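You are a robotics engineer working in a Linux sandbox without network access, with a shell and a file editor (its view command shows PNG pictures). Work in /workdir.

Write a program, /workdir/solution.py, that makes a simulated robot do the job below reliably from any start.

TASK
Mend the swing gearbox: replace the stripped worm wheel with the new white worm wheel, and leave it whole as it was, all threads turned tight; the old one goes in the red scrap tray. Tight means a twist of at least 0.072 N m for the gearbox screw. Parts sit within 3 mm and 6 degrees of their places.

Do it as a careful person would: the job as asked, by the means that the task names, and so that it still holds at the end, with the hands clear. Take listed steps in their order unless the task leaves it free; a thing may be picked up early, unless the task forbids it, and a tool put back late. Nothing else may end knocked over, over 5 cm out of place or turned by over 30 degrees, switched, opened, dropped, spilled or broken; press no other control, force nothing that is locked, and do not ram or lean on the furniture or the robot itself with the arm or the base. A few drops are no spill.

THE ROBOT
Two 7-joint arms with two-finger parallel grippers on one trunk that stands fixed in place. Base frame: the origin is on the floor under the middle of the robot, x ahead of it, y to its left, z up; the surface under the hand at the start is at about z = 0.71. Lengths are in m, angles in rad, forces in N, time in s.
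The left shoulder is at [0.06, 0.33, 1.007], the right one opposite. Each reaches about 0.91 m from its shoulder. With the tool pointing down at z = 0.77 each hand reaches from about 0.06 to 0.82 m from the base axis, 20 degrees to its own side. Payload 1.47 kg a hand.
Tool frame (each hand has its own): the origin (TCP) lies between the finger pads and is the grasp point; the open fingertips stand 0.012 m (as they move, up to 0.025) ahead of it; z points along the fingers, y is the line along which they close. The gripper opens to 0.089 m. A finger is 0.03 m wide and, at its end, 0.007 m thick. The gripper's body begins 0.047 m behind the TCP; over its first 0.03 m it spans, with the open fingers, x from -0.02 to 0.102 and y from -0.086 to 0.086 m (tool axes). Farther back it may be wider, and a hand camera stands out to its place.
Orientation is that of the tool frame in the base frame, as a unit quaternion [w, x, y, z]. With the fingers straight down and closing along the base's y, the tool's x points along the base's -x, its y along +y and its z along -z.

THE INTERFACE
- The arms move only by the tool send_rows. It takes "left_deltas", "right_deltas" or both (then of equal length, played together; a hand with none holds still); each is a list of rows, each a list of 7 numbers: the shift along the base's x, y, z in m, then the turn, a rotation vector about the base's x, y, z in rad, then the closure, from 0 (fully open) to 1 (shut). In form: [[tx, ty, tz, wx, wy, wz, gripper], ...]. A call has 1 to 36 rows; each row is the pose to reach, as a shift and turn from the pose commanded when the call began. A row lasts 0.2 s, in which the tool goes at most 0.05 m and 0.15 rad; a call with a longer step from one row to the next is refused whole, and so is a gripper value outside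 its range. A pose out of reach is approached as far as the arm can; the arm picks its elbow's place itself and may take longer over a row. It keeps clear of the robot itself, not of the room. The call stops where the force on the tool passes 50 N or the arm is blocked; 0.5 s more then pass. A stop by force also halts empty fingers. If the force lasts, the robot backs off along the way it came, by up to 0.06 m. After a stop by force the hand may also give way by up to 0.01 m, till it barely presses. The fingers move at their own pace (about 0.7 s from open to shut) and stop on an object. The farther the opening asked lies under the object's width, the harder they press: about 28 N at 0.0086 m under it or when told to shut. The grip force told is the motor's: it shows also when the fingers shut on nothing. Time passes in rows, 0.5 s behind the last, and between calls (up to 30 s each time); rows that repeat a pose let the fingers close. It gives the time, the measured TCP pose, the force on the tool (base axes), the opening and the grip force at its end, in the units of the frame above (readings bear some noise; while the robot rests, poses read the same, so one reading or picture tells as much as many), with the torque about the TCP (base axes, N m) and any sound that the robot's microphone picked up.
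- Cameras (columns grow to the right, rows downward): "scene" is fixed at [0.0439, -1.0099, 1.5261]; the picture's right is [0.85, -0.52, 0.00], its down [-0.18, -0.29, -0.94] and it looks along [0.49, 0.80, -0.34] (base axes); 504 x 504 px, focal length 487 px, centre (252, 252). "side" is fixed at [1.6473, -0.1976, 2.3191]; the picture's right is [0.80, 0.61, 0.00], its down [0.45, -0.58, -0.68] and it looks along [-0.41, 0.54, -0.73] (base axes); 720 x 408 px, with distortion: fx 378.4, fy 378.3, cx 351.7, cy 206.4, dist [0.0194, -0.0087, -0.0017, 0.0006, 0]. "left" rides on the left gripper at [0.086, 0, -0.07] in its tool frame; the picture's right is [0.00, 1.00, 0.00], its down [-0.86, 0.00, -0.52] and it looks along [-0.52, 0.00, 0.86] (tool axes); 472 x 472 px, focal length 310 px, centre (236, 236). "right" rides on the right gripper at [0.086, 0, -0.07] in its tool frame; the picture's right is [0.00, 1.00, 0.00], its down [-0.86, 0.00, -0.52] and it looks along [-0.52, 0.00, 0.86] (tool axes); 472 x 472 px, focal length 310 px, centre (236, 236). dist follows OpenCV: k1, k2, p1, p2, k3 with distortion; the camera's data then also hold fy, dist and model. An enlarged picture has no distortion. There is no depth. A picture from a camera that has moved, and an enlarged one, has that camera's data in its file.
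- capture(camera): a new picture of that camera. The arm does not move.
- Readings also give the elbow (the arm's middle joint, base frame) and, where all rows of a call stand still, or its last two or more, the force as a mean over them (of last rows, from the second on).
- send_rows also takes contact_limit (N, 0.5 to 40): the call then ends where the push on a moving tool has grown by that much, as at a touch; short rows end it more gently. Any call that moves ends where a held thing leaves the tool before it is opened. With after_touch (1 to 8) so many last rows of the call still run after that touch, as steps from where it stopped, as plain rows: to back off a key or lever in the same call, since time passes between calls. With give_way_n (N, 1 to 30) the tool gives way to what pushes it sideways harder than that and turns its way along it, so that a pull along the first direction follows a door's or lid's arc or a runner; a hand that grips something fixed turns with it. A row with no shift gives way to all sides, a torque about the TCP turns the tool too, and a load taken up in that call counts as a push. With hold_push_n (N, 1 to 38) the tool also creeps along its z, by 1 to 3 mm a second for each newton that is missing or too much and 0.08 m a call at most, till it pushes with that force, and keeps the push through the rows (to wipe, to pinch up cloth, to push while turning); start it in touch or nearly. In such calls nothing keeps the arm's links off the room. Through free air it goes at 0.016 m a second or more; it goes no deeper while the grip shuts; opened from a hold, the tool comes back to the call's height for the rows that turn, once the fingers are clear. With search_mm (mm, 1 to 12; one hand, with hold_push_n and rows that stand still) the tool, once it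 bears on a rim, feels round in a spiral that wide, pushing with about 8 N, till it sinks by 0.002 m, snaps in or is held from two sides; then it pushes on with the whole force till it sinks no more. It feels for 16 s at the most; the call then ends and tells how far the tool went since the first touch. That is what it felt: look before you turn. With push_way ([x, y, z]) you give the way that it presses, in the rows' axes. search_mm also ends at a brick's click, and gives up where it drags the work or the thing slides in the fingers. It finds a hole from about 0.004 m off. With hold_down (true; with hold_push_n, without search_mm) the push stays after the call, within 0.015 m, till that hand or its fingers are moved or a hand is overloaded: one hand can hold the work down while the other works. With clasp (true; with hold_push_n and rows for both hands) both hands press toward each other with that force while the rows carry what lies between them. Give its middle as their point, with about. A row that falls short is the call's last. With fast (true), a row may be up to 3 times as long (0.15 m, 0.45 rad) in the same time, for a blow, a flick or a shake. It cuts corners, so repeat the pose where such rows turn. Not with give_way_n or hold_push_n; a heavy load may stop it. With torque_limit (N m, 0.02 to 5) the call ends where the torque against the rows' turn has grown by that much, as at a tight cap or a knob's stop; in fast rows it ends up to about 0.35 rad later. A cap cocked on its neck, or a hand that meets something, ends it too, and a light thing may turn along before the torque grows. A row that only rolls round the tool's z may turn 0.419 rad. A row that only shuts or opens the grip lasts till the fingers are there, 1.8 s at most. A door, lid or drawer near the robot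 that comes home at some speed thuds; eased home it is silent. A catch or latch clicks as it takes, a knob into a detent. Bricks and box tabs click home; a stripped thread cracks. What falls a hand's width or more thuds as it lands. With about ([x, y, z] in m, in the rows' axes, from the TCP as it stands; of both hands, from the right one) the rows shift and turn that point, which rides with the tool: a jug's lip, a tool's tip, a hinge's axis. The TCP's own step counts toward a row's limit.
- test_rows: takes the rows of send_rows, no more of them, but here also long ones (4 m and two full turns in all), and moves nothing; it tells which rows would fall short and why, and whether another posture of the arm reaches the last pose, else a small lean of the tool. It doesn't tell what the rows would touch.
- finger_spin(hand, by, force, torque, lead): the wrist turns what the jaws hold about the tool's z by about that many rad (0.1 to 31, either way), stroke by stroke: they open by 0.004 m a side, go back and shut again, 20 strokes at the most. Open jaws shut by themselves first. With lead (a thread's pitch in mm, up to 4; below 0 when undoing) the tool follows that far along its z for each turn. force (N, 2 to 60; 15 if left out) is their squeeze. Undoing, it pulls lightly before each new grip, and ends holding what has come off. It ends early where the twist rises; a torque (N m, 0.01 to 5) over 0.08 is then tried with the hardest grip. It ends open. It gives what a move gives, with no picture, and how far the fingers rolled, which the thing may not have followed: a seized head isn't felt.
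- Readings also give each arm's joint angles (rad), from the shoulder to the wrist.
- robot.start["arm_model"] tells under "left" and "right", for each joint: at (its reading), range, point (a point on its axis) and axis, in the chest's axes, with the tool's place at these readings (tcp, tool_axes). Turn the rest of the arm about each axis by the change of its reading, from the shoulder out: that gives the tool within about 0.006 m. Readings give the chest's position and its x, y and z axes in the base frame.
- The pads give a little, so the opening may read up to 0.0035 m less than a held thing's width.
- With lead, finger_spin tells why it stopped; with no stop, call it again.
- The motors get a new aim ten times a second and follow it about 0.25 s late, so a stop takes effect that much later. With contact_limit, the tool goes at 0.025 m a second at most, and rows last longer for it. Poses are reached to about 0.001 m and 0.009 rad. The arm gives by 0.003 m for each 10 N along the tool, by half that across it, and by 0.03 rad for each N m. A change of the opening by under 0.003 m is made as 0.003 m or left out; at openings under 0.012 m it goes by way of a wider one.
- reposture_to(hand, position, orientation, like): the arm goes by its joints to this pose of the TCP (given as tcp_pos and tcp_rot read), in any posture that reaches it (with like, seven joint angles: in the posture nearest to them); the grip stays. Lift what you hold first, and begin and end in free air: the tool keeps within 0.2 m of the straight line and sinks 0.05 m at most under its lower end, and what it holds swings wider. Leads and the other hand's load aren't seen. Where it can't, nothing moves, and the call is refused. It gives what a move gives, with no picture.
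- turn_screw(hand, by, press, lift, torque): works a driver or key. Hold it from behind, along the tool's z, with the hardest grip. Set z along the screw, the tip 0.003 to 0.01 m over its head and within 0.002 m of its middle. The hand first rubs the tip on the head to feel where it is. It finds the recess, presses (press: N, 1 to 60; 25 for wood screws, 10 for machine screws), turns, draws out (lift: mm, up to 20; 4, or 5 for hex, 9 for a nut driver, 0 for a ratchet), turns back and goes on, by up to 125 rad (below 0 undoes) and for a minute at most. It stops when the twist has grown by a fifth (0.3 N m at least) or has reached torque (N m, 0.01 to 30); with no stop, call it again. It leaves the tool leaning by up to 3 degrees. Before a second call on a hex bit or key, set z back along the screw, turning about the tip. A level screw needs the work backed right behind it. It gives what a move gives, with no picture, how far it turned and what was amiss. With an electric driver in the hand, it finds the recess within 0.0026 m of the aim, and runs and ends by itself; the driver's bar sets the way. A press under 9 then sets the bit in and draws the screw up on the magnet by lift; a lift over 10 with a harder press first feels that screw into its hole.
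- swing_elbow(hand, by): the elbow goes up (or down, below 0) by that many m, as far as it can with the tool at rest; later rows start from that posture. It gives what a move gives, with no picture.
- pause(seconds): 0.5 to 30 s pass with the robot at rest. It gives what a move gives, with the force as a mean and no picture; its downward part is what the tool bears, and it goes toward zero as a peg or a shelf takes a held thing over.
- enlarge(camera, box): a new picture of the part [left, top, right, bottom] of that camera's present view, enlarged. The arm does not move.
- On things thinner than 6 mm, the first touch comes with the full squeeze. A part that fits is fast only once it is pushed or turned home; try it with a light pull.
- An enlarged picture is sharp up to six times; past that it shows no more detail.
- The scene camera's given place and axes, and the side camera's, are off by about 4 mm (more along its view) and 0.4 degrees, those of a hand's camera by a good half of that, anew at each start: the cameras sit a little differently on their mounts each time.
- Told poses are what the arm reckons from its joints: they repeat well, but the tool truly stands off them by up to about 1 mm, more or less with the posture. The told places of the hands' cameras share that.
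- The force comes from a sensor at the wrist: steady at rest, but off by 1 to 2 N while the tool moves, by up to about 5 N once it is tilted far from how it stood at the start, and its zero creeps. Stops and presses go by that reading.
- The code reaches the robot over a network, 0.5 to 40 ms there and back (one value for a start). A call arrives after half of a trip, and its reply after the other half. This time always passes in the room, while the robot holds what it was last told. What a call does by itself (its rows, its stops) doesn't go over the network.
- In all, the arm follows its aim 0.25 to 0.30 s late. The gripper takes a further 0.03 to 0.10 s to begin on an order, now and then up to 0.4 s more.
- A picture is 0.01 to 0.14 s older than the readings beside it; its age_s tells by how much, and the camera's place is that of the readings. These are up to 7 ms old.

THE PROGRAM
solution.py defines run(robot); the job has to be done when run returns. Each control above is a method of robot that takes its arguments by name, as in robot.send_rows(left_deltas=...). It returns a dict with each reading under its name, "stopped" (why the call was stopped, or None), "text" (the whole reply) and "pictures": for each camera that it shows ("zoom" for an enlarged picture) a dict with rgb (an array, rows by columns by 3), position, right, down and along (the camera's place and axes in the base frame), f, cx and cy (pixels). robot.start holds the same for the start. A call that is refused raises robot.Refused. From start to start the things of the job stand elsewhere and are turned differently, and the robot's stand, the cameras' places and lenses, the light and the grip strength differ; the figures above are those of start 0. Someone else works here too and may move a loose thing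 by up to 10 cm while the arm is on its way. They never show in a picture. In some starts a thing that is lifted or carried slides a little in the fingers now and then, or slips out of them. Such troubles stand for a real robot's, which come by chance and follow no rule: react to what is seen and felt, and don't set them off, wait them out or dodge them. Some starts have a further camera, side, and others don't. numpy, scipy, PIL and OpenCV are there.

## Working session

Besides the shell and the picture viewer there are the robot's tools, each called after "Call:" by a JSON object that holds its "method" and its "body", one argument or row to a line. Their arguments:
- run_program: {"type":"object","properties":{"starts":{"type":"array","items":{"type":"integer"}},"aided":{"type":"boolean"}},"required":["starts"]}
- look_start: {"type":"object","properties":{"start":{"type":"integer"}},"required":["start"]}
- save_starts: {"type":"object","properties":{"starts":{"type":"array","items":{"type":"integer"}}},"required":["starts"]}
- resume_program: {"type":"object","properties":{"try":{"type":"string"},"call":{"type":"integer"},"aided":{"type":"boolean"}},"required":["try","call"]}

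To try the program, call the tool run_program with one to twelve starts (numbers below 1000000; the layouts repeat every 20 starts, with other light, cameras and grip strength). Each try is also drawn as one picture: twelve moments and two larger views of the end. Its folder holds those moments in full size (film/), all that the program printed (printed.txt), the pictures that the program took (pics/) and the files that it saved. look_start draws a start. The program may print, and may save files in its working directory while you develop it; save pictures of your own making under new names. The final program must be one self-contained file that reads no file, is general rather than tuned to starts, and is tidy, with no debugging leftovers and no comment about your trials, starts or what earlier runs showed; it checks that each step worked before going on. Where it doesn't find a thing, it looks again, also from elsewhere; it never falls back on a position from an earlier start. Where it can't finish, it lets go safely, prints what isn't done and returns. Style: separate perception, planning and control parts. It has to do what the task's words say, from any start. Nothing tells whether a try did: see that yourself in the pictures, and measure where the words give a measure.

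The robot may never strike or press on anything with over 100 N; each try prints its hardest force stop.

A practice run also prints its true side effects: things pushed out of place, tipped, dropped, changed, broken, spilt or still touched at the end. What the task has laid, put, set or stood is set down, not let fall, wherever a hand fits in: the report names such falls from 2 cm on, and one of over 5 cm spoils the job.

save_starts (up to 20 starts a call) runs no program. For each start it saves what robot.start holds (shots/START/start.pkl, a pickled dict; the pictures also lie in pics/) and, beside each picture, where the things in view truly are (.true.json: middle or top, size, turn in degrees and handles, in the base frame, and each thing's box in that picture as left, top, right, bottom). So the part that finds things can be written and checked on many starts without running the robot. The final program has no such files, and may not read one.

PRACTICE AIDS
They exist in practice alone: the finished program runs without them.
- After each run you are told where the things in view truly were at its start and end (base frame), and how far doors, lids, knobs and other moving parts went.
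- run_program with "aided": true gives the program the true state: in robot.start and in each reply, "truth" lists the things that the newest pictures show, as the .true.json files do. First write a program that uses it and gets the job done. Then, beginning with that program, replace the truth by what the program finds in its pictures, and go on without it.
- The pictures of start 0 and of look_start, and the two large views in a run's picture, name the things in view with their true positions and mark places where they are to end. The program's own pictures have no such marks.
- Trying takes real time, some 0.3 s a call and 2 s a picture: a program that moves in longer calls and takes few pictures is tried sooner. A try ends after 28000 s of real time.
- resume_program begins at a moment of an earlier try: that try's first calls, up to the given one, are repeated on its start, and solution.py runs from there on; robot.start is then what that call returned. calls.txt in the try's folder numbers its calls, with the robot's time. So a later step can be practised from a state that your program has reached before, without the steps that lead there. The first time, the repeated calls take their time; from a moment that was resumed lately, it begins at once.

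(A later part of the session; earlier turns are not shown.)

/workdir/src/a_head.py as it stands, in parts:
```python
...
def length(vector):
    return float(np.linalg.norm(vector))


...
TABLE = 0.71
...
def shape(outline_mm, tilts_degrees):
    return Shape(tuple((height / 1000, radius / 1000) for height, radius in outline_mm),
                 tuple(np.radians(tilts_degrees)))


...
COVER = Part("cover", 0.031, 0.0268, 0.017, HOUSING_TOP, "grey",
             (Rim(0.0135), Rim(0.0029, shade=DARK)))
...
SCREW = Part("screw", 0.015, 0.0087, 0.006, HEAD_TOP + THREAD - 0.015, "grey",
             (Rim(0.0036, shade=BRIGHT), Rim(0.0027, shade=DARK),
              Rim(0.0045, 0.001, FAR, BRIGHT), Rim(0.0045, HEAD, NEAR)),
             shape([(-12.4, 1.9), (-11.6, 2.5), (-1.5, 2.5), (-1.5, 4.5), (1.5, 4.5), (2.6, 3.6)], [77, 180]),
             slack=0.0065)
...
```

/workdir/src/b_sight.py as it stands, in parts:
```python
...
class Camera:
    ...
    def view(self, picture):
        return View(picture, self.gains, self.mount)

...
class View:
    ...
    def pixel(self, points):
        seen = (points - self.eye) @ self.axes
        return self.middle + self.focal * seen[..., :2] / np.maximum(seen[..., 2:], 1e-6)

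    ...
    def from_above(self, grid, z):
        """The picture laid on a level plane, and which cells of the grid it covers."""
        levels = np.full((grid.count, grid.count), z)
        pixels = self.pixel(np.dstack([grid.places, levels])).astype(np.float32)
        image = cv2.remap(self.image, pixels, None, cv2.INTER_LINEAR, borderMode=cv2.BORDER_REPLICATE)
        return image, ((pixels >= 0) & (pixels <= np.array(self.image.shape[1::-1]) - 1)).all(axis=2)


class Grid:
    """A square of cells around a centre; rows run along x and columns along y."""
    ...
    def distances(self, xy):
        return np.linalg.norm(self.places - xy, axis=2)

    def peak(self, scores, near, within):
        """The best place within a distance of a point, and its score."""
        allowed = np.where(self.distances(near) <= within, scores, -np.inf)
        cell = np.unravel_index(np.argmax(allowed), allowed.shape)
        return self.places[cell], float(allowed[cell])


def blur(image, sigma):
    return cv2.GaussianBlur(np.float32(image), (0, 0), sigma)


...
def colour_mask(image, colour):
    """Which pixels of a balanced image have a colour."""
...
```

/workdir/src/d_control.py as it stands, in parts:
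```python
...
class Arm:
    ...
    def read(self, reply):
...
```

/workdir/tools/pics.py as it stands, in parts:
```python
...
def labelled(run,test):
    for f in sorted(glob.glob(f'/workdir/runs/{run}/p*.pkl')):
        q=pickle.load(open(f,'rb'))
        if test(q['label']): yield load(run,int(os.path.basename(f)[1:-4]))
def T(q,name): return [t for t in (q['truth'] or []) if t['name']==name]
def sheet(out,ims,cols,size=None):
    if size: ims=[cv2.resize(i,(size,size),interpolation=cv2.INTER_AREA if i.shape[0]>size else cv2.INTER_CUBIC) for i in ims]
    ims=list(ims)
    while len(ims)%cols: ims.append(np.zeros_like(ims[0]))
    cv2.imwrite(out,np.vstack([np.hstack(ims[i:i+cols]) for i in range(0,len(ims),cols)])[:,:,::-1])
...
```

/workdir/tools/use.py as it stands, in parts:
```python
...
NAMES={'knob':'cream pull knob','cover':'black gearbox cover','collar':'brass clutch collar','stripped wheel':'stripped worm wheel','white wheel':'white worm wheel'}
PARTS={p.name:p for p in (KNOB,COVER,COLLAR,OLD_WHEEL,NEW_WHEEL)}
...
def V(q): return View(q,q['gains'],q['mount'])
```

```bash
cd /workdir && sed -n 431,832p src/e_job.py
```

```text
        self.left.rest()


# ---------------------------------------------------------------------------------------------
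# Working the screws
# ---------------------------------------------------------------------------------------------

TIGHT_TWIST = 0.18


class Screwdriver:
    """Brings the driver into the right hand, works it, and lays it back in its cradle.

    The right hand can pick it up only by the side, but has to work it from behind: the left hand
    holds it by its neck while the right one changes between the two grips.
    """

    def __init__(self, scout):
        self.scout, self.left, self.right = scout, scout.left, scout.right
        self.from_behind = False
        self.tip = DRIVER_REACH * UP

    @property
    def neck(self):
        return handover_place(self.scout.cradle)

    def lift(self, place, heading):
        """Take the lying driver by its handle, with the fingers at a place or as near to it as they get."""
        right = self.right
        right.travel(at(place, DRIVER_AXIS + 0.055), heading)
        if right.touch(place, 4, slow=0.02):
            right.move(right.aim + 0.003 * UP)
        right.grip(0)
        if not right.holds(HANDLE_WIDTH) or right.place[2] > DRIVER_AXIS + FINGERTIP:
            right.grip(0.052)
            return False
        self.from_behind = False
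        right.rise(right.aim[2] + 0.04, step=0.01)
        return True

    def lay(self, place, heading):
        right = self.right
        right.travel(place + 0.035 * UP, heading)
        right.touch(place - 0.005 * UP, 3, slow=0.02)
        right.grip(0.052)
        right.rise(CRUISE)
        self.scout.driver = self.scout.cradle

    def tidy(self):
        """See that the driver lies in its cradle, and bring it there if it does not."""
        cradle = self.scout.cradle
        for along in (0.022, 0.07, 0.022, 0.07):
            seen = self.scout.locate_driver()
            if seen.lies_like(cradle):
                return
            reverse = is_reversed(seen)
            place, heading = handle_pose(seen, along, reverse)
            if self.lift(at(place, TABLE + FINGERTIP - 0.002), heading):
                self.lay(*handle_pose(cradle, along, reverse))
        raise Unfinished("the screwdriver does not lie in its cradle")

    def hand_to_left(self):
        left, right = self.left, self.right
        if self.from_behind:
            self.raise_tip()
            right.move(self.neck + 0.06 * UP, -np.pi / 2, np.zeros(3))
        else:
            place, lean = crosswise_pose(self.neck)
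            right.travel(self.neck + [0.02, -0.19, -0.05], -np.pi / 2)
            right.follow([right.pose(place - [0, 0.05, 0], lean=lean), right.pose(place, lean=lean)])
        left.travel(self.neck + [0, 0.26, 0.02], np.pi / 2, gap=0.06)
        left.move(self.neck + [0, 0.16, 0], lean=[-np.pi / 2, 0, 0])
        left.move(self.neck + [0, 0.06, 0])
        left.touch(self.neck + [0, 0.008, 0], 4)
        left.grip(0)
        if not left.holds(NECK_WIDTH):
            self.withdraw_left()
            raise Missing("the left hand has missed the screwdriver")
        right.grip(0.055)

    def withdraw_left(self):
        self.left.grip(0.06)
        self.left.move(self.neck + [0, 0.16, 0])
        self.left.rest()

    def take_from_left(self, from_behind):
        right = self.right
        place, lean = (self.neck + 0.06 * UP, np.zeros(3)) if from_behind else crosswise_pose(self.neck)
        right.move(place, lean=lean, dwell=2)
        right.grip(0)
        if not right.holds(HANDLE_WIDTH):
            right.grip(0.055)
            raise Missing("the right hand has missed the screwdriver")
        self.from_behind = from_behind
        self.withdraw_left()

    def fetch(self):
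        if not self.left.holds(NECK_WIDTH) and not self.right.holds(HANDLE_WIDTH):
            self.tidy()
            if not self.lift(*handle_pose(self.scout.driver)):
                raise Missing("the fingers did not find the screwdriver")
        if self.right.holds(HANDLE_WIDTH) and not self.from_behind:
            self.hand_to_left()
        if not self.right.holds(HANDLE_WIDTH):
            self.take_from_left(from_behind=True)

    def put_down(self):
        """Lay the driver in its cradle if a hand holds it."""
        right = self.right
        if right.holds(HANDLE_WIDTH) and self.from_behind:
            self.hand_to_left()
        if self.left.holds(NECK_WIDTH):
            self.take_from_left(from_behind=False)
        if right.holds(HANDLE_WIDTH):
            if length(right.lean) > 1:
                right.follow([right.pose(right.aim - [0, 0.05, 0]),
                              right.pose(self.neck + [0.02, -0.19, -0.05], lean=np.zeros(3))])
            self.lay(*handle_pose(self.scout.cradle))

    @property
    def tip_place(self):
        return self.right.place + self.right.axes @ self.tip

    def bring_tip(self, goal, heading, dwell=0):
        place, lean = driver_pose(goal, self.tip, heading)
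        self.right.move(place, heading, lean, dwell=dwell)

    def raise_tip(self):
        self.bring_tip(at(self.tip_place, max(self.tip_place[2], TIP_CRUISE)), self.right.heading)

    def carry_tip(self, goal, heading):
        self.raise_tip()
        self.bring_tip(at(goal, TIP_CRUISE), heading)
        self.bring_tip(goal, heading, dwell=1)

    def measure_tip(self, heading):
        """Find the driver's tip in the tool's axes: its length by touch, the rest by sight."""
        arm, board = self.right, board_spot(self.scout.cradle)
        self.carry_tip(at(board, BOARD_TOP + 0.03), heading)
        if not arm.touch(arm.aim - 0.042 * UP, 2, slow=0.02):
            raise Unfinished("the screwdriver's tip is not to be felt")
        ahead = (arm.place[2] - BOARD_TOP + 0.0005) / -arm.axes[2, 2]
        for aside in (0.02, -0.02):
            self.bring_tip(at(board + aside * unit(heading), BOARD_TOP + 0.06), heading, dwell=1)
            near = arm.place + ahead * arm.axes[:, 2]
            view = arm.look(near, 0.02)
            pixel = find_tip(view, near)
            if pixel is not None:
                eye, ray = (view.eye - arm.place) @ arm.axes, view.ray(pixel) @ arm.axes
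                self.tip = eye + ray * (ahead - eye[2]) / ray[2]
                return
        raise Unfinished("the screwdriver's tip is not to be seen")

    def aim_at(self, screw):
        """Bring the driver's tip just over a screw's head."""
        head = at(self.scout.gearbox.holes[screw], HEAD_TOP + self.scout.lifts[screw])
        heading = azimuth("right", head) + 1.4
        self.measure_tip(heading)
        self.carry_tip(head + 0.03 * UP, heading)
        head, score = find_part(self.right.look(head, 0.02), SCREW, head, 0.006, by_colour=False)[0]
        if score < 0.6:
            raise Unfinished("a screw's head is not to be seen")
        for _ in range(5):
            self.bring_tip(head + 0.006 * UP, heading)
            if length((self.tip_place - head)[:2]) < 0.0008:
                break

    def loosen(self, screw):
        self.aim_at(screw)
        self.right.turn_screw(by=-4, press=10, lift=4)
        self.bring_tip(self.tip_place + 0.02 * UP, self.right.heading)

    def tighten(self, screw):
        """Drive a screw home and turn on till the wrist feels it tight; tells whether it did."""
        arm, tight = self.right, False
        self.aim_at(screw)
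        if "twist" in arm.turn_screw(by=60, press=10, lift=4, torque=0.12):
            slack = arm.twist
            arm.stay(5, hold_push_n=10)
            while arm.roll < 2.85 and arm.twist - slack < TIGHT_TWIST:
                arm.move(heading=arm.heading - 0.1, dwell=1, steady=True)
            tight = arm.twist - slack >= TIGHT_TWIST and self.tip_place[2] < HEAD_TOP
            self.scout.lifts[screw] = 0.0
            arm.move(heading=arm.heading + 0.05, steady=True)
        self.bring_tip(self.tip_place + 0.02 * UP, arm.heading)
        return tight


class Screws:
    """The cover's three screws: the fingers spin and carry them, the driver makes them tight."""

    def __init__(self, scout, fitter, driver):
        self.scout, self.right, self.fitter, self.driver = scout, scout.right, fitter, driver
        self.carried = None
        self.slack = [0, 1, 2]

    def spin(self, screw, way, strokes):
        """Turn a screw by its head, up (way 1) or down (-1), and feel how high it then stands."""
        arm, gap = self.right, SCREW.open_gap
        gearbox = self.scout.inspect()[1]
        xy, heading = gearbox.holes[screw], screw_heading(gearbox, screw)
        first, last = (azimuth("right", xy) + end * way * HALF_STROKE for end in (-1, 1))
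        over = at(xy, HEAD_TOP + FINGERTIP + 0.014)
        arm.travel(over, heading, SPINDLE_TOP + FINGERTIP + 0.015, gap)
        arm.touch(at(xy, PLATE_TOP + FINGERTIP - 0.003), 3)
        plate = arm.place[2]
        if abs(plate - FINGERTIP - PLATE_TOP) > 0.0025:
            raise Unfinished("the fingers do not get down around a screw's head")
        low = at(xy, plate + 0.0006)
        start, end = (low, low + STROKE_RISE * UP)[::way]
        arm.move(start, steady=True)
        try:
            for _ in range(strokes):
                arm.follow([arm.pose(gap=gap), arm.pose(start, first, gap=gap),
                            arm.pose(start, first, gap=0), arm.pose(end, last, gap=0)], steady=True)
                if arm.opening < 0.004:
                    break
        except Slipped:
            pass
        finally:
            arm.grip(gap)
        arm.move(over)
        arm.grip(0)
        arm.touch(at(xy, plate + self.scout.lifts[screw] * (way > 0)), 2)
        self.scout.lifts[screw] = float(np.clip(arm.place[2] - plate - 0.003, 0, THREAD))
        arm.rest()

    def undo(self, screw):
        """Turn a screw out of its thread; the driver starts one that the fingers cannot."""
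        lifts = self.scout.lifts
        for tries in range(1, 7):
            before = lifts[screw]
            self.spin(screw, 1, max(3, int((THREAD - before) / STROKE_RISE) + 2))
            if lifts[screw] > THREAD - 0.0008:
                return
            if tries >= 3 and lifts[screw] < before + 0.0005:
                self.driver.fetch()
                self.driver.loosen(screw)
                self.driver.put_down()
        raise Unfinished("a screw does not come loose")

    def pluck(self, screw, top, heading):
        """Draw a screw out of its hole by its head; one that is held back is left there."""
        arm = self.right
        arm.travel(top + (FINGERTIP + 0.03) * UP, heading, gap=SCREW.open_gap)
        self.fitter.grasp(arm, SCREW, top, heading)
        start = arm.aim
        if arm.touch(start + 0.012 * UP, 3) or arm.pull > 2:
            arm.move(start, step=0.002)
            arm.grip(SCREW.open_gap)
            raise Unfinished("a screw does not come out of its hole")
        self.scout.lifts.pop(screw, None)
        self.scout.racked.discard(screw)
        self.carried = screw

    def insert(self, hole, depth, beside, heading):
        """Stand the carried screw in a hole, after touching its tip down beside it to gauge its length."""
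        arm = self.right
        beside = hole + at(0.008 * unit(beside), arm.hang)
        arm.travel(beside + 0.012 * UP, heading)
        if not arm.holds(SCREW.width):
            raise Slipped("a screw has slipped from the hand")
        if not arm.touch(beside - 0.005 * UP, 2):
            raise Unfinished("a screw's tip is not to be felt")
        rim = arm.place[2]
        arm.follow([arm.pose(at(beside, rim + 0.003)), *[arm.pose(at(hole, rim + 0.003))] * 2])
        if not arm.feel_down(rim - depth, 2, 0.0012):
            arm.rise(CRUISE)
            raise Unfinished("a screw does not go into its hole")
        arm.grip(SCREW.open_gap)
        self.carried = None
        arm.rise(CRUISE)

    def park(self):
        """Stand the carried screw, if there is one, in the rack."""
        screw = self.carried
        if screw is not None:
            rack, heading = self.scout.inspect_rack()
            inward = rack.axis + np.pi * (screw == 2)
            self.insert(at(rack.holes[screw], RACK_TOP), RACK_TOP - BOARD_TOP, inward, heading)
            self.scout.racked.add(screw)

    def take_out(self, screw):
        scout = self.scout
        if screw in scout.lifts:
            self.undo(screw)
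            gearbox = scout.inspect()[1]
            self.pluck(screw, at(gearbox.holes[screw], HEAD_TOP + THREAD), screw_heading(gearbox, screw))
        self.park()

    def put_in(self, screw):
        """Stand a screw in its hole of the gearbox."""
        scout = self.scout
        if screw in scout.racked:
            rack, heading = scout.inspect_rack()
            self.pluck(screw, at(rack.places[screw], BOARD_TOP + SCREW.height), heading)
        if self.carried is not None:
            gearbox = scout.inspect()[1]
            hole = gearbox.holes[screw]
            self.insert(at(hole, PLATE_TOP), PLATE_TOP - SCREW.seat, bearing(gearbox.centre - hole),
                        screw_heading(gearbox, screw))
            scout.lifts[screw] = THREAD

    def run_down(self, screw):
        """Spin a screw most of the way home."""
        lifts = self.scout.lifts
        for _ in range(3):
            self.spin(screw, -1, int(lifts[screw] / STROKE_RISE) - 1)
            if lifts[screw] < THREAD / 2:
                return
        raise Unfinished("a screw does not take its thread")

    def tighten(self):
        if self.slack:
            self.scout.inspect()
            self.driver.fetch()
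        while self.slack:
            if not any(self.driver.tighten(self.slack[0]) for _ in range(3)):
                raise Unfinished("a screw could not be turned tight")
            del self.slack[0]
        self.driver.put_down()


# ---------------------------------------------------------------------------------------------
# The job
# ---------------------------------------------------------------------------------------------

ATTEMPTS = 4


class Job:
    """The steps of the repair in their order; each can be begun again after the hands let go."""

    def __init__(self, robot):
        self.troubles = (Unfinished, robot.Refused)
        self.left, self.right = Arm(robot, "left"), Arm(robot, "right")
        self.scout = Scout(self.left, self.right)
        self.fitter = Fitter(self.scout)
        self.driver = Screwdriver(self.scout)
        self.screws = Screws(self.scout, self.fitter, self.driver)

    def steps(self):
        fitter, screws = self.fitter, self.screws
        return [
            ("find the gearbox, the new wheel and the screwdriver", self.survey),
            ("stand the new wheel ready on the bench", partial(fitter.remove, NEW_WHEEL)),
            ("pull off the knob", partial(fitter.remove, KNOB)),
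            *((f"take out screw {screw + 1}", partial(screws.take_out, screw)) for screw in range(3)),
            ("lift off the cover", partial(fitter.remove, COVER)),
            ("take out the collar", partial(fitter.remove, COLLAR)),
            ("take out the stripped wheel", partial(fitter.remove, OLD_WHEEL)),
            ("put the stripped wheel in the tray", partial(fitter.scrap, OLD_WHEEL)),
            ("put in the new wheel", partial(fitter.mount, NEW_WHEEL)),
            ("put in the collar", partial(fitter.mount, COLLAR)),
            ("put on the cover", fitter.mount_cover),
            *((f"put in screw {screw + 1}", partial(screws.put_in, screw)) for screw in range(3)),
            *((f"run down screw {screw + 1}", partial(screws.run_down, screw)) for screw in range(3)),
            ("turn the screws tight", screws.tighten),
            ("press on the knob", fitter.mount_knob),
            ("see that the screwdriver is back in its cradle", self.driver.tidy),
        ]

    def survey(self):
        self.left.rest()
        self.right.rest()
        self.scout.survey()

    def tried(self, action):
        """Do an action; tells whether it worked, and prints why if it did not."""
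        try:
            action()
        except self.troubles as trouble:
            print(f"Trouble: {trouble}.")
            return False
        return True

    def let_go(self):
        """Put down whatever the hands hold, and bring them clear of the work."""
        for arm in (self.left, self.right):
            arm.stay(3)
        for action in (self.fitter.park, self.screws.park, self.driver.put_down, self.left.rest, self.right.rest):
            any(self.tried(action) for _ in range(2))

    def attempt(self, step):
        for _ in range(ATTEMPTS):
            if self.tried(step):
                return True
            self.let_go()
        return False

    def run(self, steps):
        for done, (_, step) in enumerate(steps):
            if not self.attempt(step):
                print("Not done: " + "; ".join(name for name, _ in steps[done:]) + ".")
                return
        self.tried(self.right.rest)
        print("The gearbox is mended.")


def run(robot):
    job = Job(robot)
    job.run(job.steps())
```

```bash
cd /workdir && cat src/z_dev.py; cat tools/dev.sh; cat tools/edit.py; cat tmp/x5.py; cat tmp/t9.py; cat tools/use.py
```

```text
# ------------------------------- development tail -------------------------------
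import pickle, traceback, sys, time
RESUME=None      # (run folder, step index)
SLIP_STOP=True
STOP_AFTER=None  # last step index to do
np.set_printoptions(precision=4, suppress=True, linewidth=200)
def _stack(depth):
    f=sys._getframe(depth); names=[]; part=None
    while f:
        n=f.f_code.co_name
        if f.f_code.co_filename==_stack.__code__.co_filename and n not in('run','call','follow','move','look','<lambda>','<listcomp>','<genexpr>','_run','wrapped','tried','attempt','d_tried','d_attempt'): names.append(n)
        if part is None and isinstance(f.f_locals.get('part'),Part): part=f.f_locals['part'].name
        f=f.f_back
    return '>'.join(names[::-1])+(f'[{part}]' if part else '')
class Logged:
    SKIP=('time_s','left_','right_','chest','right joints','left joints','head pan')
    def __init__(s,robot):
        s.r=robot; s.start=robot.start; s.Refused=robot.Refused; s.f=open('log.txt','w'); s.n=0; s.known={}; s.where=''; s.truth=None; s.job=None; s.screws=None
    def note(s,*a): print('##',*a,file=s.f,flush=True)
    def watch(s,truth):
        for t in truth or []:
            if 'centre' in t and 'yaw' in t and t['name']!='gearbox screw':
                o=s.known.get(t['name'])
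                if o is None or np.linalg.norm(np.array(o['centre'])-t['centre'])>0.0025 or abs(o.get('tilt',0)-t.get('tilt',0))>1 or abs(o['yaw']-t['yaw'])>2:
                    s.note('truth',t['name'],t['centre'],t.get('yaw'),t.get('tilt')); s.known[t['name']]=t
        sc=sorted((t['centre'],t['tilt']) for t in truth or [] if t['name']=='gearbox screw')
        if sc and sc!=s.screws: s.note('truth screws',*[f"{c} {t}" for c,t in sc]); s.screws=sc
    def __getattr__(s,name):
        fn=getattr(s.r,name)
        def call(**kw):
            w=_stack(1)
            if w!=s.where: print('>>',w,file=s.f); s.where=w
            try: d=fn(**kw)
            except s.Refused as e: s.n+=1; print(s.n,'REFUSED',name,e,file=s.f,flush=True); raise
            s.n+=1
            side='left' if ('left_deltas' in kw or kw.get('hand')=='left' or kw.get('camera')=='left') else 'right'
            ex=' | '.join(l for l in d.get('text','').split('\n') if not l.startswith(s.SKIP) and not l.startswith('stops so far')).replace("the force on the tool changed by as much as was asked; the commanded pose now lies on the row's line, as far along as the tool got",'touch')
            opts={k:(len(v) if k.endswith('deltas') else v) for k,v in kw.items() if k not in('hand','camera','position','orientation','like')}
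            if side+'_tcp_pos' in d:
                q=d[side+'_tcp_rot']; h=bearing(Rotation.from_quat([*q[1:],q[0]]).as_matrix()[:,0]); J=d[side+'_joint angles']
                print(s.n,f"{d['time_s']:.0f}",name[:5],side[0],*d[side+'_tcp_pos'],f'h{h:.3f}','F',*d[side+'_ft_force'],'Tz',d[side+'_torque'][2],'o',d[side+'_opening'],'J',round(J[0],1),round(J[4],1),round(J[6],2),' '.join(f"{k.replace('left_deltas','n').replace('right_deltas','n')}={v}" for k,v in opts.items()),ex[:400],file=s.f,flush=True)
            else: print(s.n,name,side[0],ex[:300] if name=='test_rows' else '',file=s.f,flush=True)
            if name in('capture','enlarge'):
                arm=getattr(s.job,side); s.truth=d.get('truth')
                for p in d['pictures'].values():
                    q={k:v for k,v in p.items() if k!='rgb'}
                    q['position']=q['position']-arm.level*UP
                    q.update(truth=d.get('truth'),label=w,side=side,tcp=arm.place,axes=arm.axes,opening=arm.opening,gains=arm.camera.gains,mount=arm.camera.mount)
                    pickle.dump(q,open(f'p{s.n:03d}.pkl','wb')); cv2.imwrite(f'p{s.n:03d}.png',p['rgb'][:,:,::-1])
                s.watch(d.get('truth'))
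            return d
        return call
def _names(robot):
    n={k:v for k,v in globals().items() if isinstance(v,Part) or (isinstance(v,type) and v.__module__==Job.__module__)}
    n.update(robot=robot,Refused=robot.Refused); return n
def _save(job,robot,path):
    ids={id(v):k for k,v in _names(robot).items()}
    class P(pickle.Pickler):
        def persistent_id(s,o): return ids.get(id(o))
    for a in (job.left,job.right): a.reply={k:v for k,v in a.reply.items() if k not in('pictures',)}
    P(open(path,'wb')).dump((robot.n,job))
def _load(robot,path):
    names=_names(robot)
    class U(pickle.Unpickler):
        def persistent_load(s,k): return names[k]
    return U(open(path,'rb')).load()
def experiment(job,robot): return False
def run(robot):
    robot=Logged(robot); robot.watch(robot.start.get('truth')); G=globals()
    def spy(owner,name,extra=None):
        fn=owner[name] if isinstance(owner,dict) else getattr(owner,name)
        def wrapped(*a,**k):
            r=fn(*a,**k); robot.note(name,str(extra(a,r) if extra else r).replace('array','').replace('np.float64','').replace('\n','').replace('  ',' ')[:260]); return r
        if isinstance(owner,dict): owner[name]=wrapped
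        else: setattr(owner,name,wrapped)
    for n in ('find_part','find_tray','find_driver','find_tip','crossing','find_edge','parking_spot'): spy(G,n)
    spy(G,'find_pattern',lambda a,r: f"{r.centre} {r.axis:.4f} sc {r.scores.round(2)} off {(1000*np.linalg.norm(r.places-r.holes,axis=1)).round(1)}")
    spy(Screws,'spin',lambda a,r: (a[1:],{k:round(1000*v,1) for k,v in a[0].scout.lifts.items()}))
    spy(Arm,'feel_top'); spy(Screwdriver,'measure_tip',lambda a,r:a[0].tip); spy(Arm,'bear',lambda a,r:a[0].force-a[0].unloaded); spy(Screwdriver,'tighten'); spy(Camera,'calibrate',lambda a,r:(r,a[0].mount)); spy(Arm,'feel_down',lambda a,r:(r,round(1000*(a[0].place[2]-a[1]),1)))
    def d_tried(self,action):
        try: action()
        except self.troubles as trouble:
            robot.where0=robot.where; robot.note('TROUBLE',trouble); print(f'call {robot.n} {robot.where}: {trouble}')
            for arm in (self.right,self.left): arm.look()
            if isinstance(trouble,Slipped) and SLIP_STOP and (self.fitter.carried or self.screws.carried is not None or 'tighten' not in robot.where0):
                _save(self,robot,'state99.pkl'); robot.note('STEP',99,'after call',robot.n)
                arm=self.left if 'left hand' in str(trouble) else self.right
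                arm.stay(5); xy=arm.place[:2].copy()
                (self.right if arm is self.left else self.left).rest()
                for place,heading in list(lookouts(arm.side,xy))[:3]: arm.travel(place,heading); arm.look()
                raise Exception('slip stop')
            return False
        return True
    Job.tried=d_tried
    first=0
    if RESUME:
        first=RESUME[1]; robot.n,job=_load(robot,f'/workdir/runs/{RESUME[0]}/state{first}.pkl')
    else: job=Job(robot)
    robot.job=job
    for a in (job.left,job.right):
        if np.ndim(a.unloaded)==0: a.unloaded=a.force; a.hang=0.034
    if not hasattr(job.scout,'cradle'): job.scout.cradle=job.driver.__dict__.get('cradle') or job.scout.driver; job.driver.tip=DRIVER_REACH*UP
    if RESUME and len(RESUME)>2: first=RESUME[2]
    attempt=Job.attempt; count=[first]
    def d_attempt(self,step):
        robot.note('STEP',count[0],'after call',robot.n); _save(self,robot,f'state{count[0]}.pkl'); count[0]+=1
        return attempt(self,step)
    Job.attempt=d_attempt
    try:
        if not experiment(job,robot): job.run(job.steps()[first:None if STOP_AFTER is None else STOP_AFTER+1])
    except Exception as e: robot.note('CRASH',traceback.format_exc()); print('CRASH',repr(e),robot.n,robot.where)
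    print('calls',robot.n,'cpu %.0f'%time.process_time())
#!/bin/sh
# dev.sh run step[,first] [stop] [experiment file]: build solution.py for a resume
cd /workdir; ./build.sh | grep -v solution.py
{ echo "RESUME=('$1',$2)"; [ -n "$3" ] && echo "STOP_AFTER=$3"; [ -n "$4" ] && cat $4; } >> solution.py
grep "STEP ${2%%,*} " runs/$1/log.txt
A,B,C,D,J,Z=('/workdir/src/'+f+'.py' for f in('a_head','b_sight','c_plan','d_control','e_job','z_dev'))
def sub(f,a,b,n=1):
    s=open(f).read(); assert s.count(a)>=1,(f,a); assert n==0 or s.count(a)==n,(f,a,s.count(a)); open(f,'w').write(s.replace(a,b))
def span(f,a,b,new):
    s=open(f).read(); i=s.index(a); j=s.index(b,i) if b else len(s); open(f,'w').write(s[:i]+new+s[j:])
NAMES={'knob':'cream pull knob','cover':'black gearbox cover','collar':'brass clutch collar','stripped wheel':'stripped worm wheel','white wheel':'white worm wheel','screw':'gearbox screw'}
def drop(job,robot,xy,way,z):
    arm=job.right
    arm.travel(at(xy-0.12*unit(way),z),arm.heading)
    try: arm.follow([arm.pose(at(xy-0.08*unit(way),z)),arm.pose(at(xy+0.04*unit(way),z),gap=0.06)])
    except Slipped: pass
    job.fitter.carried=None; job.screws.carried=None
def record(job,robot,part,xy,others=()):
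    arm=job.right; found=None
    for place,heading in list(lookouts('right',xy))[:2]:
        arm.travel(place,heading,gap=0); arm.look()
        c=[t for t in robot.truth if t['name']==NAMES[part.name] and all(length(np.array(t['centre'][:2])-o)>0.004 for o in others)]
        if c: found=c[0]
    if not found: print('lost',part.name); return None
    c=np.array(found['centre']); print(part.name,c,found['tilt'],found['size'],found['foot_top_z'])
    for h in (1.2,-1.0):
        h+=azimuth('right',c)
        arm.travel(inspection_place(c[:2],h,c[2]),h); arm.look(c,0.06 if part is COVER else 0.035)
    return c[:2]
def experiment(job,robot):
    job.run(job.steps()[:9])
    arm,scout=job.right,job.scout; rng=np.random.default_rng(int(scout.gearbox.centre[0]*1e5))
    done=[]
    for part in (KNOB,COLLAR,NEW_WHEEL,OLD_WHEEL,COVER):
        try:
            job.fitter.fetch(arm,part); xy=scout.spots[part]
            drop(job,robot,xy,rng.uniform(-3,3),CRUISE); record(job,robot,part,xy)
        except Unfinished as e: print(part.name,e)
    rack,heading=scout.inspect_rack(); others=list(rack.places)
    for k in range(3):
        try:
            job.screws.pluck(k,at(rack.places[k],BOARD_TOP+SCREW.height),heading)
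            xy=[board_spot(scout.cradle)+[0.02,0.05],scout.cradle.butt+[-0.07,-0.1],scout.cradle.butt+[-0.05,0.0]][k]
            drop(job,robot,xy,1.5,CRUISE); c=record(job,robot,SCREW,xy,others)
            if c is not None: others.append(c)
        except Unfinished as e: print('screw',e)
    return True
exec(open('/workdir/tools/use.py').read())
import time
NAMES['screw']='gearbox screw'; PARTS['screw']=SCREW
def draw(q,part,ly):
    v=V(q); im=q['rgb'].copy(); a=np.linspace(0,2*np.pi,40)
    c=np.array([np.c_[r*unit(a).T,0*a+h] for h,r in part.shape.outline]); px=v.pixel(ly.middle+c@ly.axes.T)
    m=np.zeros(im.shape[:2],np.uint8)
    for e in zip(px,px[1:]): cv2.fillConvexPoly(m,cv2.convexHull(np.int32(np.vstack(e)+.5)),1)
    cv2.drawContours(im,cv2.findContours(m,cv2.RETR_LIST,cv2.CHAIN_APPROX_NONE)[0],-1,(0,255,0),1)
    x,y=np.int32(v.pixel(ly.middle)); h=int(im.shape[0]*(0.17 if part is SCREW else 0.4)); x=np.clip(x,h,im.shape[0]-h); y=np.clip(y,h,im.shape[0]-h)
    return cv2.resize(im[y-h:y+h,x-h:x+h],(200,200),interpolation=cv2.INTER_AREA)
if __name__=='__main__':
  ims=[]
  for s in range(162,170):
    run=f'034_start{s}'
    qs=[q for q in labelled(run,lambda l:'record' in l) if abs(q['f']-310)>60]
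    for a,b in zip(qs[::2],qs[1::2]):
        name=a['label'].split('[')[-1][:-1]; part=PARTS[name]
        if part is COVER: continue
        c=V(a).ground(np.array(a['rgb'].shape[:2])/2,0.72)
        ts=T(a,NAMES[name])+T(b,NAMES[name])
        if not ts: continue
        t=min(ts,key=lambda t:length(np.array(t['centre'][:2])-c))
        if t['centre'][2]<0.7: continue
        t0=time.time(); ly=find_lying([V(a),V(b)],part,np.array(t['centre'])+[0.002,-0.002,0],0.016); t0=time.time()-t0
        mid=(part.shape.outline[0][0]+part.shape.outline[-1][0])/2
        print(s,a['n'],name,t['tilt'],round(np.degrees(ly.tilt)),'err',1000*(ly.middle+mid*ly.axes[:,2]-t['centre']),'score %.2f'%ly.score,'%.1fs'%t0)
        ims+=[draw(a,part,ly)]
  sheet('tmp/g.png',ims,8)
import sys; sys.path.insert(0,'/workdir/tools')
from pics import *
for f in ('a_head','b_sight','c_plan'): exec(open(f'/workdir/src/{f}.py').read())
np.set_printoptions(precision=2,suppress=True,linewidth=170)
NAMES={'knob':'cream pull knob','cover':'black gearbox cover','collar':'brass clutch collar','stripped wheel':'stripped worm wheel','white wheel':'white worm wheel'}
PARTS={p.name:p for p in (KNOB,COVER,COLLAR,OLD_WHEEL,NEW_WHEEL)}
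def start(s): return pickle.load(open(f'/workdir/shots/{s}/start.pkl','rb'))
def V(q): return View(q,q['gains'],q['mount'])
```

View /workdir/tmp/g.png

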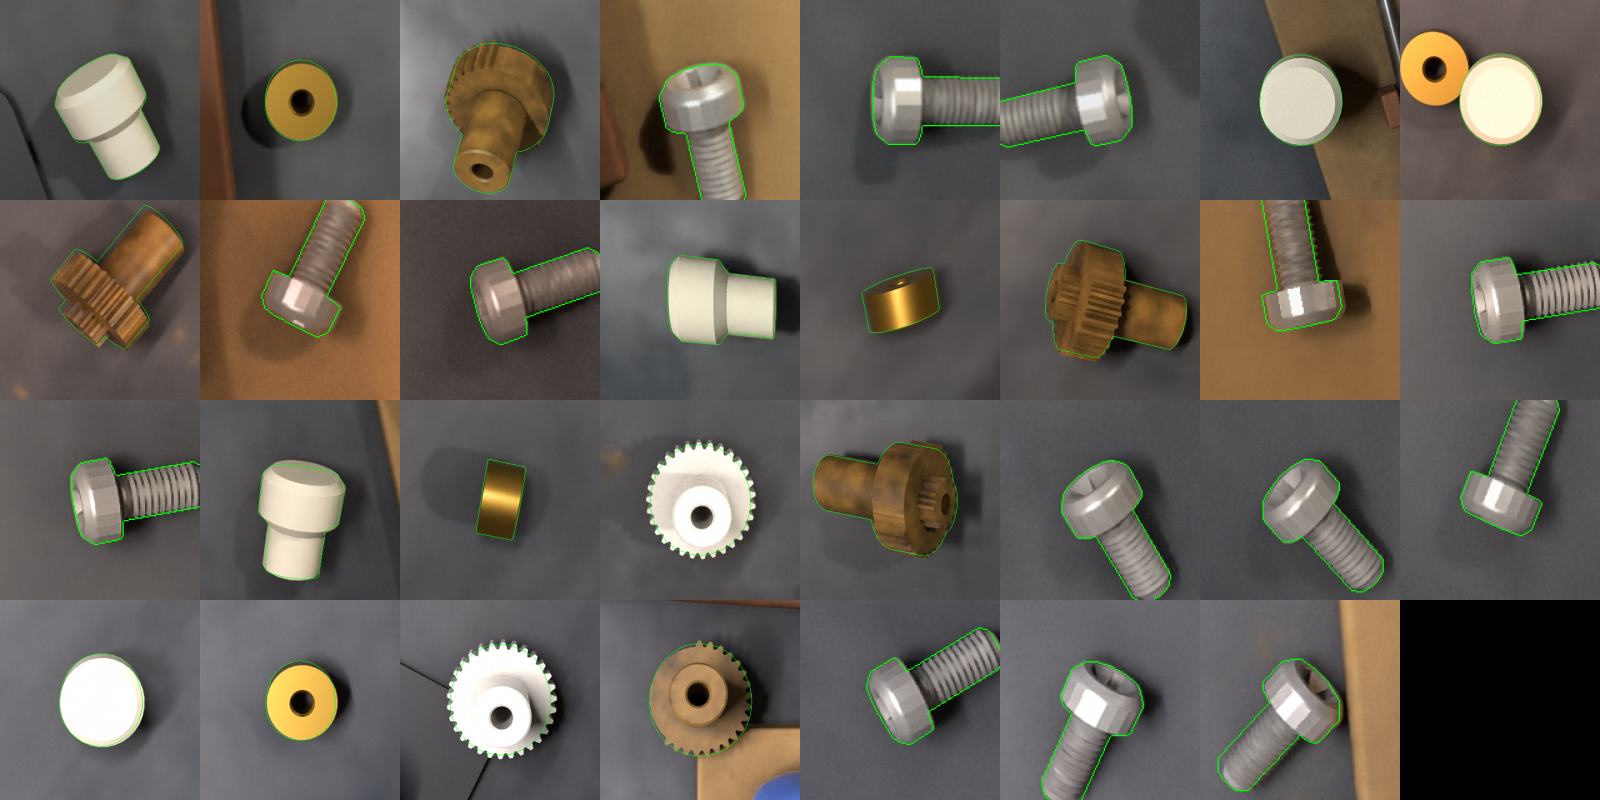

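```bash
cd /workdir && cat tools/pics.py; ls runs | tail -30; ls runs/034_start163 | head -20; ls runs/034_start163/film; cat runs/034_start163/printed.txt
```

```text
import pickle,glob,cv2,numpy as np,os
def load(run,n):
    q=pickle.load(open(f'/workdir/runs/{run}/p{n:03d}.pkl','rb')); q['rgb']=cv2.imread(f'/workdir/runs/{run}/p{n:03d}.png')[:,:,::-1].copy(); q['n']=n; q['run']=run; return q
def labelled(run,test):
    for f in sorted(glob.glob(f'/workdir/runs/{run}/p*.pkl')):
        q=pickle.load(open(f,'rb'))
        if test(q['label']): yield load(run,int(os.path.basename(f)[1:-4]))
def T(q,name): return [t for t in (q['truth'] or []) if t['name']==name]
def sheet(out,ims,cols,size=None):
    if size: ims=[cv2.resize(i,(size,size),interpolation=cv2.INTER_AREA if i.shape[0]>size else cv2.INTER_CUBIC) for i in ims]
    ims=list(ims)
    while len(ims)%cols: ims.append(np.zeros_like(ims[0]))
    cv2.imwrite(out,np.vstack([np.hstack(ims[i:i+cols]) for i in range(0,len(ims),cols)])[:,:,::-1])
def tool(q):
    r,d,a=(np.array(q[k]) for k in('right','down','along'))
    x=-0.8563*d-0.5166*a; z=-0.5166*d+0.8563*a
    return np.array(q['position'])-0.086*x+0.07*z,np.stack([x,r,z],1)
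030_start143
030_start144
030_start145
030_start146
030_start147
030_start148
030_start149
030_start150
031_start140
032_start140
033_start147
033_start148
033_start151
033_start152
033_start153
033_start154
033_start155
033_start156
033_start157
033_start158
033_start159
033_start161
034_start162
034_start163
034_start164
034_start165
034_start166
034_start167
034_start168
034_start169
calls.txt
film
film.png
log.txt
p008.pkl
p008.png
p009.pkl
p009.png
p011.pkl
p011.png
p016.pkl
p016.png
p018.pkl
p018.png
p020.pkl
p020.png
p022.pkl
p022.png
p024.pkl
p024.png
00_0s.png
01_25s.png
02_63s.png
03_92s.png
04_117s.png
05_189s.png
06_236s.png
07_335s.png
08_420s.png
09_524s.png
10_726s.png
11_776s.png
The gearbox is mended.
knob [ 0.49  -0.274  0.72 ] 78 [0.022, 0.022, 0.026] [0.704, 0.737]
collar [ 0.537 -0.119  0.715] 0 [0.019, 0.019, 0.01] [0.71, 0.72]
white wheel [-0.069 -1.267  0.013] 108 [0.029, 0.029, 0.036] [-0.008, 0.033]
stripped wheel [ 0.328 -0.329  0.728] 33 [0.029, 0.029, 0.036] [0.702, 0.755]
cover [ 0.352 -0.249  0.725] 0 [0.078, 0.076, 0.031] [0.71, 0.741]
screw [ 0.596 -0.286  0.721] 77 [0.009, 0.009, 0.015] [0.714, 0.729]
screw [ 0.509 -0.347  0.713] 77 [0.009, 0.009, 0.015] [0.706, 0.721]
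screw [ 0.454 -0.284  0.713] 77 [0.009, 0.009, 0.015] [0.706, 0.721]
calls 387 cpu 10
```

```bash
cd /workdir && cat > tmp/t10.py <<'E'
exec(open('/workdir/tools/use.py').read())
ims=[]
for s in (163,165,167,168):
    qs=[q for q in labelled(f'034_start{s}',lambda l:'record' in l) if abs(q['f']-310)<60]
    ims+=[qs[-6]['rgb'],qs[-1]['rgb']]
sheet('tmp/g.png',ims,4)
E
python tmp/t10.py
```

```text
(no output)
```

View /workdir/tmp/g.png

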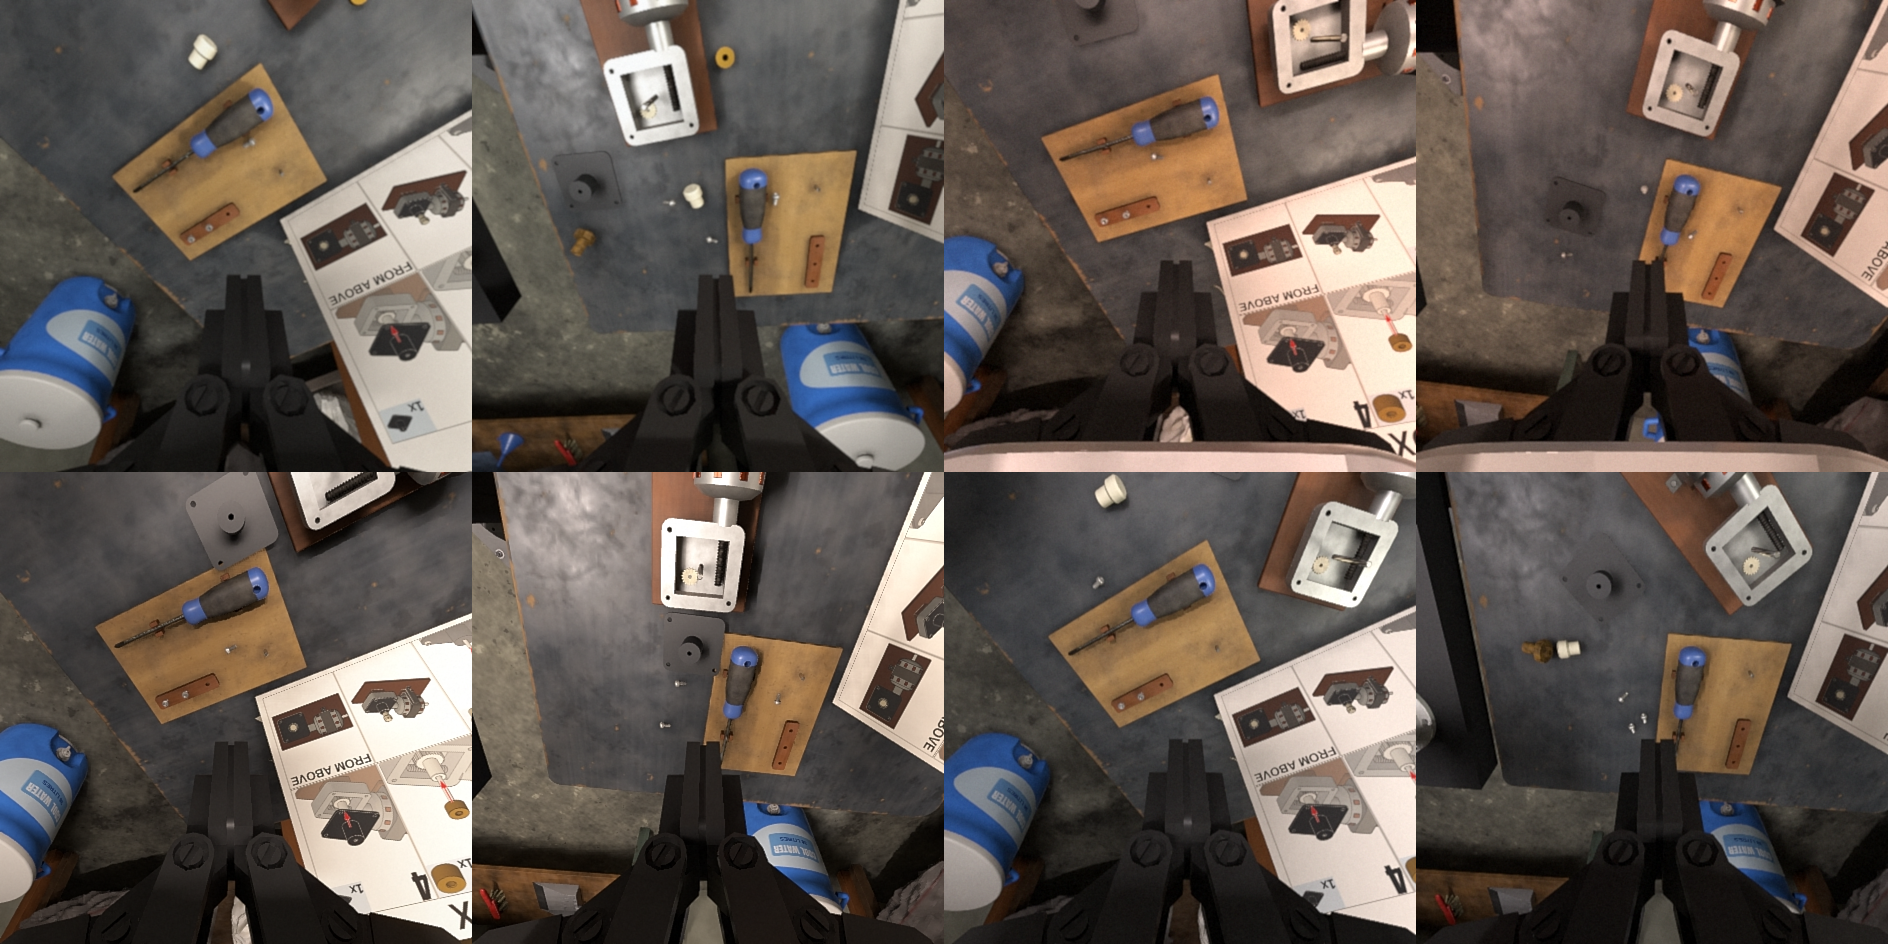

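```bash
cd /workdir && cat > tmp/t11.py <<'E'
exec(open('/workdir/tools/use.py').read())
import time
NAMES['screw']='gearbox screw'; PARTS['screw']=SCREW
def oddments(view, part, near, within, count):
    grid = Grid(near, within, 0.001)
    image, covered = view.from_above(grid, TABLE + part.shape.width / 2)
    shades = np.uint8(np.clip(150 * np.sqrt(image), 0, 255))
    size = part.shape.width / grid.step
    ground = cv2.medianBlur(shades, 2 * int(1.5 * size) + 1)
    odd = np.minimum(1, np.linalg.norm(np.maximum(shades - np.float32(ground), 0) if MODE else shades - np.float32(ground), axis=2) / TH)
    odd = odd * (colour_mask(image, part.colour) | (image[..., 0] > 250 * view.gains[0])) * covered
    scores = blur(odd, size / 3) - K * blur(odd, size)
    found=[]
    for _ in range(count):
        xy, score = grid.peak(scores, near, within)
        found.append((xy, score))
        scores = np.where(grid.distances(xy) < part.height, -1, scores)
    return found
data=[]
for s in range(162,170):
    for q in labelled(f'034_start{s}',lambda l:'record' in l):
        if abs(q['f']-310)>60: continue
        name=q['label'].split('[')[-1][:-1]; part=PARTS[name]
        if part is COVER: continue
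        ts=[t for t in T(q,NAMES[name]) if 0.7<t['centre'][2]<0.74 and (part is not SCREW or t['tilt']>30)]
        if ts: data.append((s,q,part,ts))
for MODE,TH,K in ((0,40,1.5),(1,40,1.5),(0,60,1.5),(0,40,2.5),(0,25,2)):
    out=[]
    for s,q,part,ts in data:
        v=V(q); c=oddments(v,part,q['tcp'][:2],0.22,30)
        c=[x for x in c]
        for t in ts:
            p=v.pixel(np.array(t['centre']))
            if p.min()<5 or p.max()>467 or length(np.array(t['centre'][:2])-q['tcp'][:2])>0.21: continue
            r=[k for k,(xy,sc) in enumerate(c) if length(xy-t['centre'][:2])<0.012]
            out.append(f"{part.name[:2]}{r[0] if r else '-'}")
    print(MODE,TH,K,' '.join(out))
E
time python tmp/t11.py
```

```text
0 40 1.5 kn1 kn1 co0 co0 st1 st0 sc3 sc2 sc2 sc1 sc3 sc2 sc4 sc0 sc3 sc1 sc0 sc2 kn0 kn0 kn0 kn0 sc2 sc3 sc0 sc1 sc3 sc2 kn0 kn0 sc3 sc5 sc11 sc0 sc1 sc5 sc3 sc4 sc3 sc2 sc7 sc2 sc1 kn0 kn0 co0 co0 wh0 wh0 st0 st0 sc2 sc2 sc0 sc1 sc2 sc1 sc1 sc0 sc2 sc1 sc2 sc3 kn1 kn1 co1 co0 wh0 wh0 st7 st4 sc4 sc4 sc0 sc1 sc4 sc2 sc1 sc0 sc5 sc2 sc0 sc6
1 40 1.5 kn1 kn1 co1 co0 st1 st2 sc6 sc5 sc5 sc0 sc6 sc0 sc11 sc0 sc2 sc3 sc0 sc1 kn0 kn0 kn0 kn0 sc8 sc8 sc1 sc0 sc4 sc3 kn0 kn0 sc8 sc6 sc12 sc5 sc0 sc6 sc1 sc7 sc0 sc1 sc11 sc0 sc1 kn0 kn0 co2 co2 wh0 wh0 st6 st4 sc2 sc3 sc0 sc1 sc1 sc0 sc1 sc0 sc2 sc1 sc0 sc3 kn1 kn1 co23 co2 wh0 wh0 st16 st- sc6 sc3 sc0 sc1 sc3 sc1 sc1 sc0 sc6 sc2 sc1 sc8
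0 60 1.5 kn1 kn1 co0 co0 st1 st1 sc7 sc10 sc8 sc2 sc8 sc1 sc16 sc0 sc5 sc7 sc0 sc1 kn0 kn0 kn0 kn0 sc6 sc7 sc1 sc0 sc4 sc3 kn0 kn0 sc5 sc8 sc18 sc1 sc0 sc7 sc3 sc4 sc2 sc3 sc14 sc4 sc5 kn0 kn0 co0 co0 wh0 wh0 st1 st0 sc2 sc3 sc0 sc1 sc1 sc0 sc1 sc0 sc2 sc1 sc0 sc2 kn1 kn1 co1 co0 wh0 wh0 st8 st4 sc4 sc4 sc1 sc0 sc4 sc1 sc1 sc0 sc4 sc3 sc0 sc8
0 40 2.5 kn0 kn0 co0 co0 st1 st1 sc2 sc2 sc1 sc2 sc1 sc2 sc0 sc1 sc2 sc0 sc1 sc2 kn0 kn0 kn0 kn0 sc2 sc2 sc0 sc1 sc1 sc3 kn0 kn0 sc2 sc2 sc2 sc0 sc5 sc1 sc15 sc0 sc6 sc4 sc0 sc10 sc1 kn0 kn0 co0 co0 wh0 wh0 st0 st0 sc2 sc4 sc1 sc3 sc1 sc3 sc4 sc5 sc2 sc5 sc6 sc1 kn0 kn0 co0 co0 wh0 wh0 st- st5 sc4 sc3 sc1 sc0 sc5 sc3 sc5 sc2 sc10 sc1 sc0 sc4
0 25 2 kn0 kn0 co0 co0 st0 st0 sc2 sc2 sc1 sc6 sc1 sc3 sc0 sc1 sc16 sc0 sc1 sc3 kn0 kn0 kn0 kn0 sc2 sc2 sc0 sc2 sc1 sc3 kn0 kn0 sc2 sc2 sc2 sc0 sc16 sc1 sc20 sc0 sc13 sc5 sc0 sc18 sc3 kn0 kn0 co0 co0 wh0 wh0 st0 st0 sc3 sc6 sc1 sc10 sc1 sc5 sc5 sc6 sc2 sc7 sc10 sc1 kn0 kn1 co0 co0 wh0 wh0 st8 st3 sc6 sc6 sc4 sc1 sc7 sc4 sc6 sc4 sc17 sc1 sc0 sc8
real	1m0.937s
user	0m30.087s
sys	0m31.263s
```

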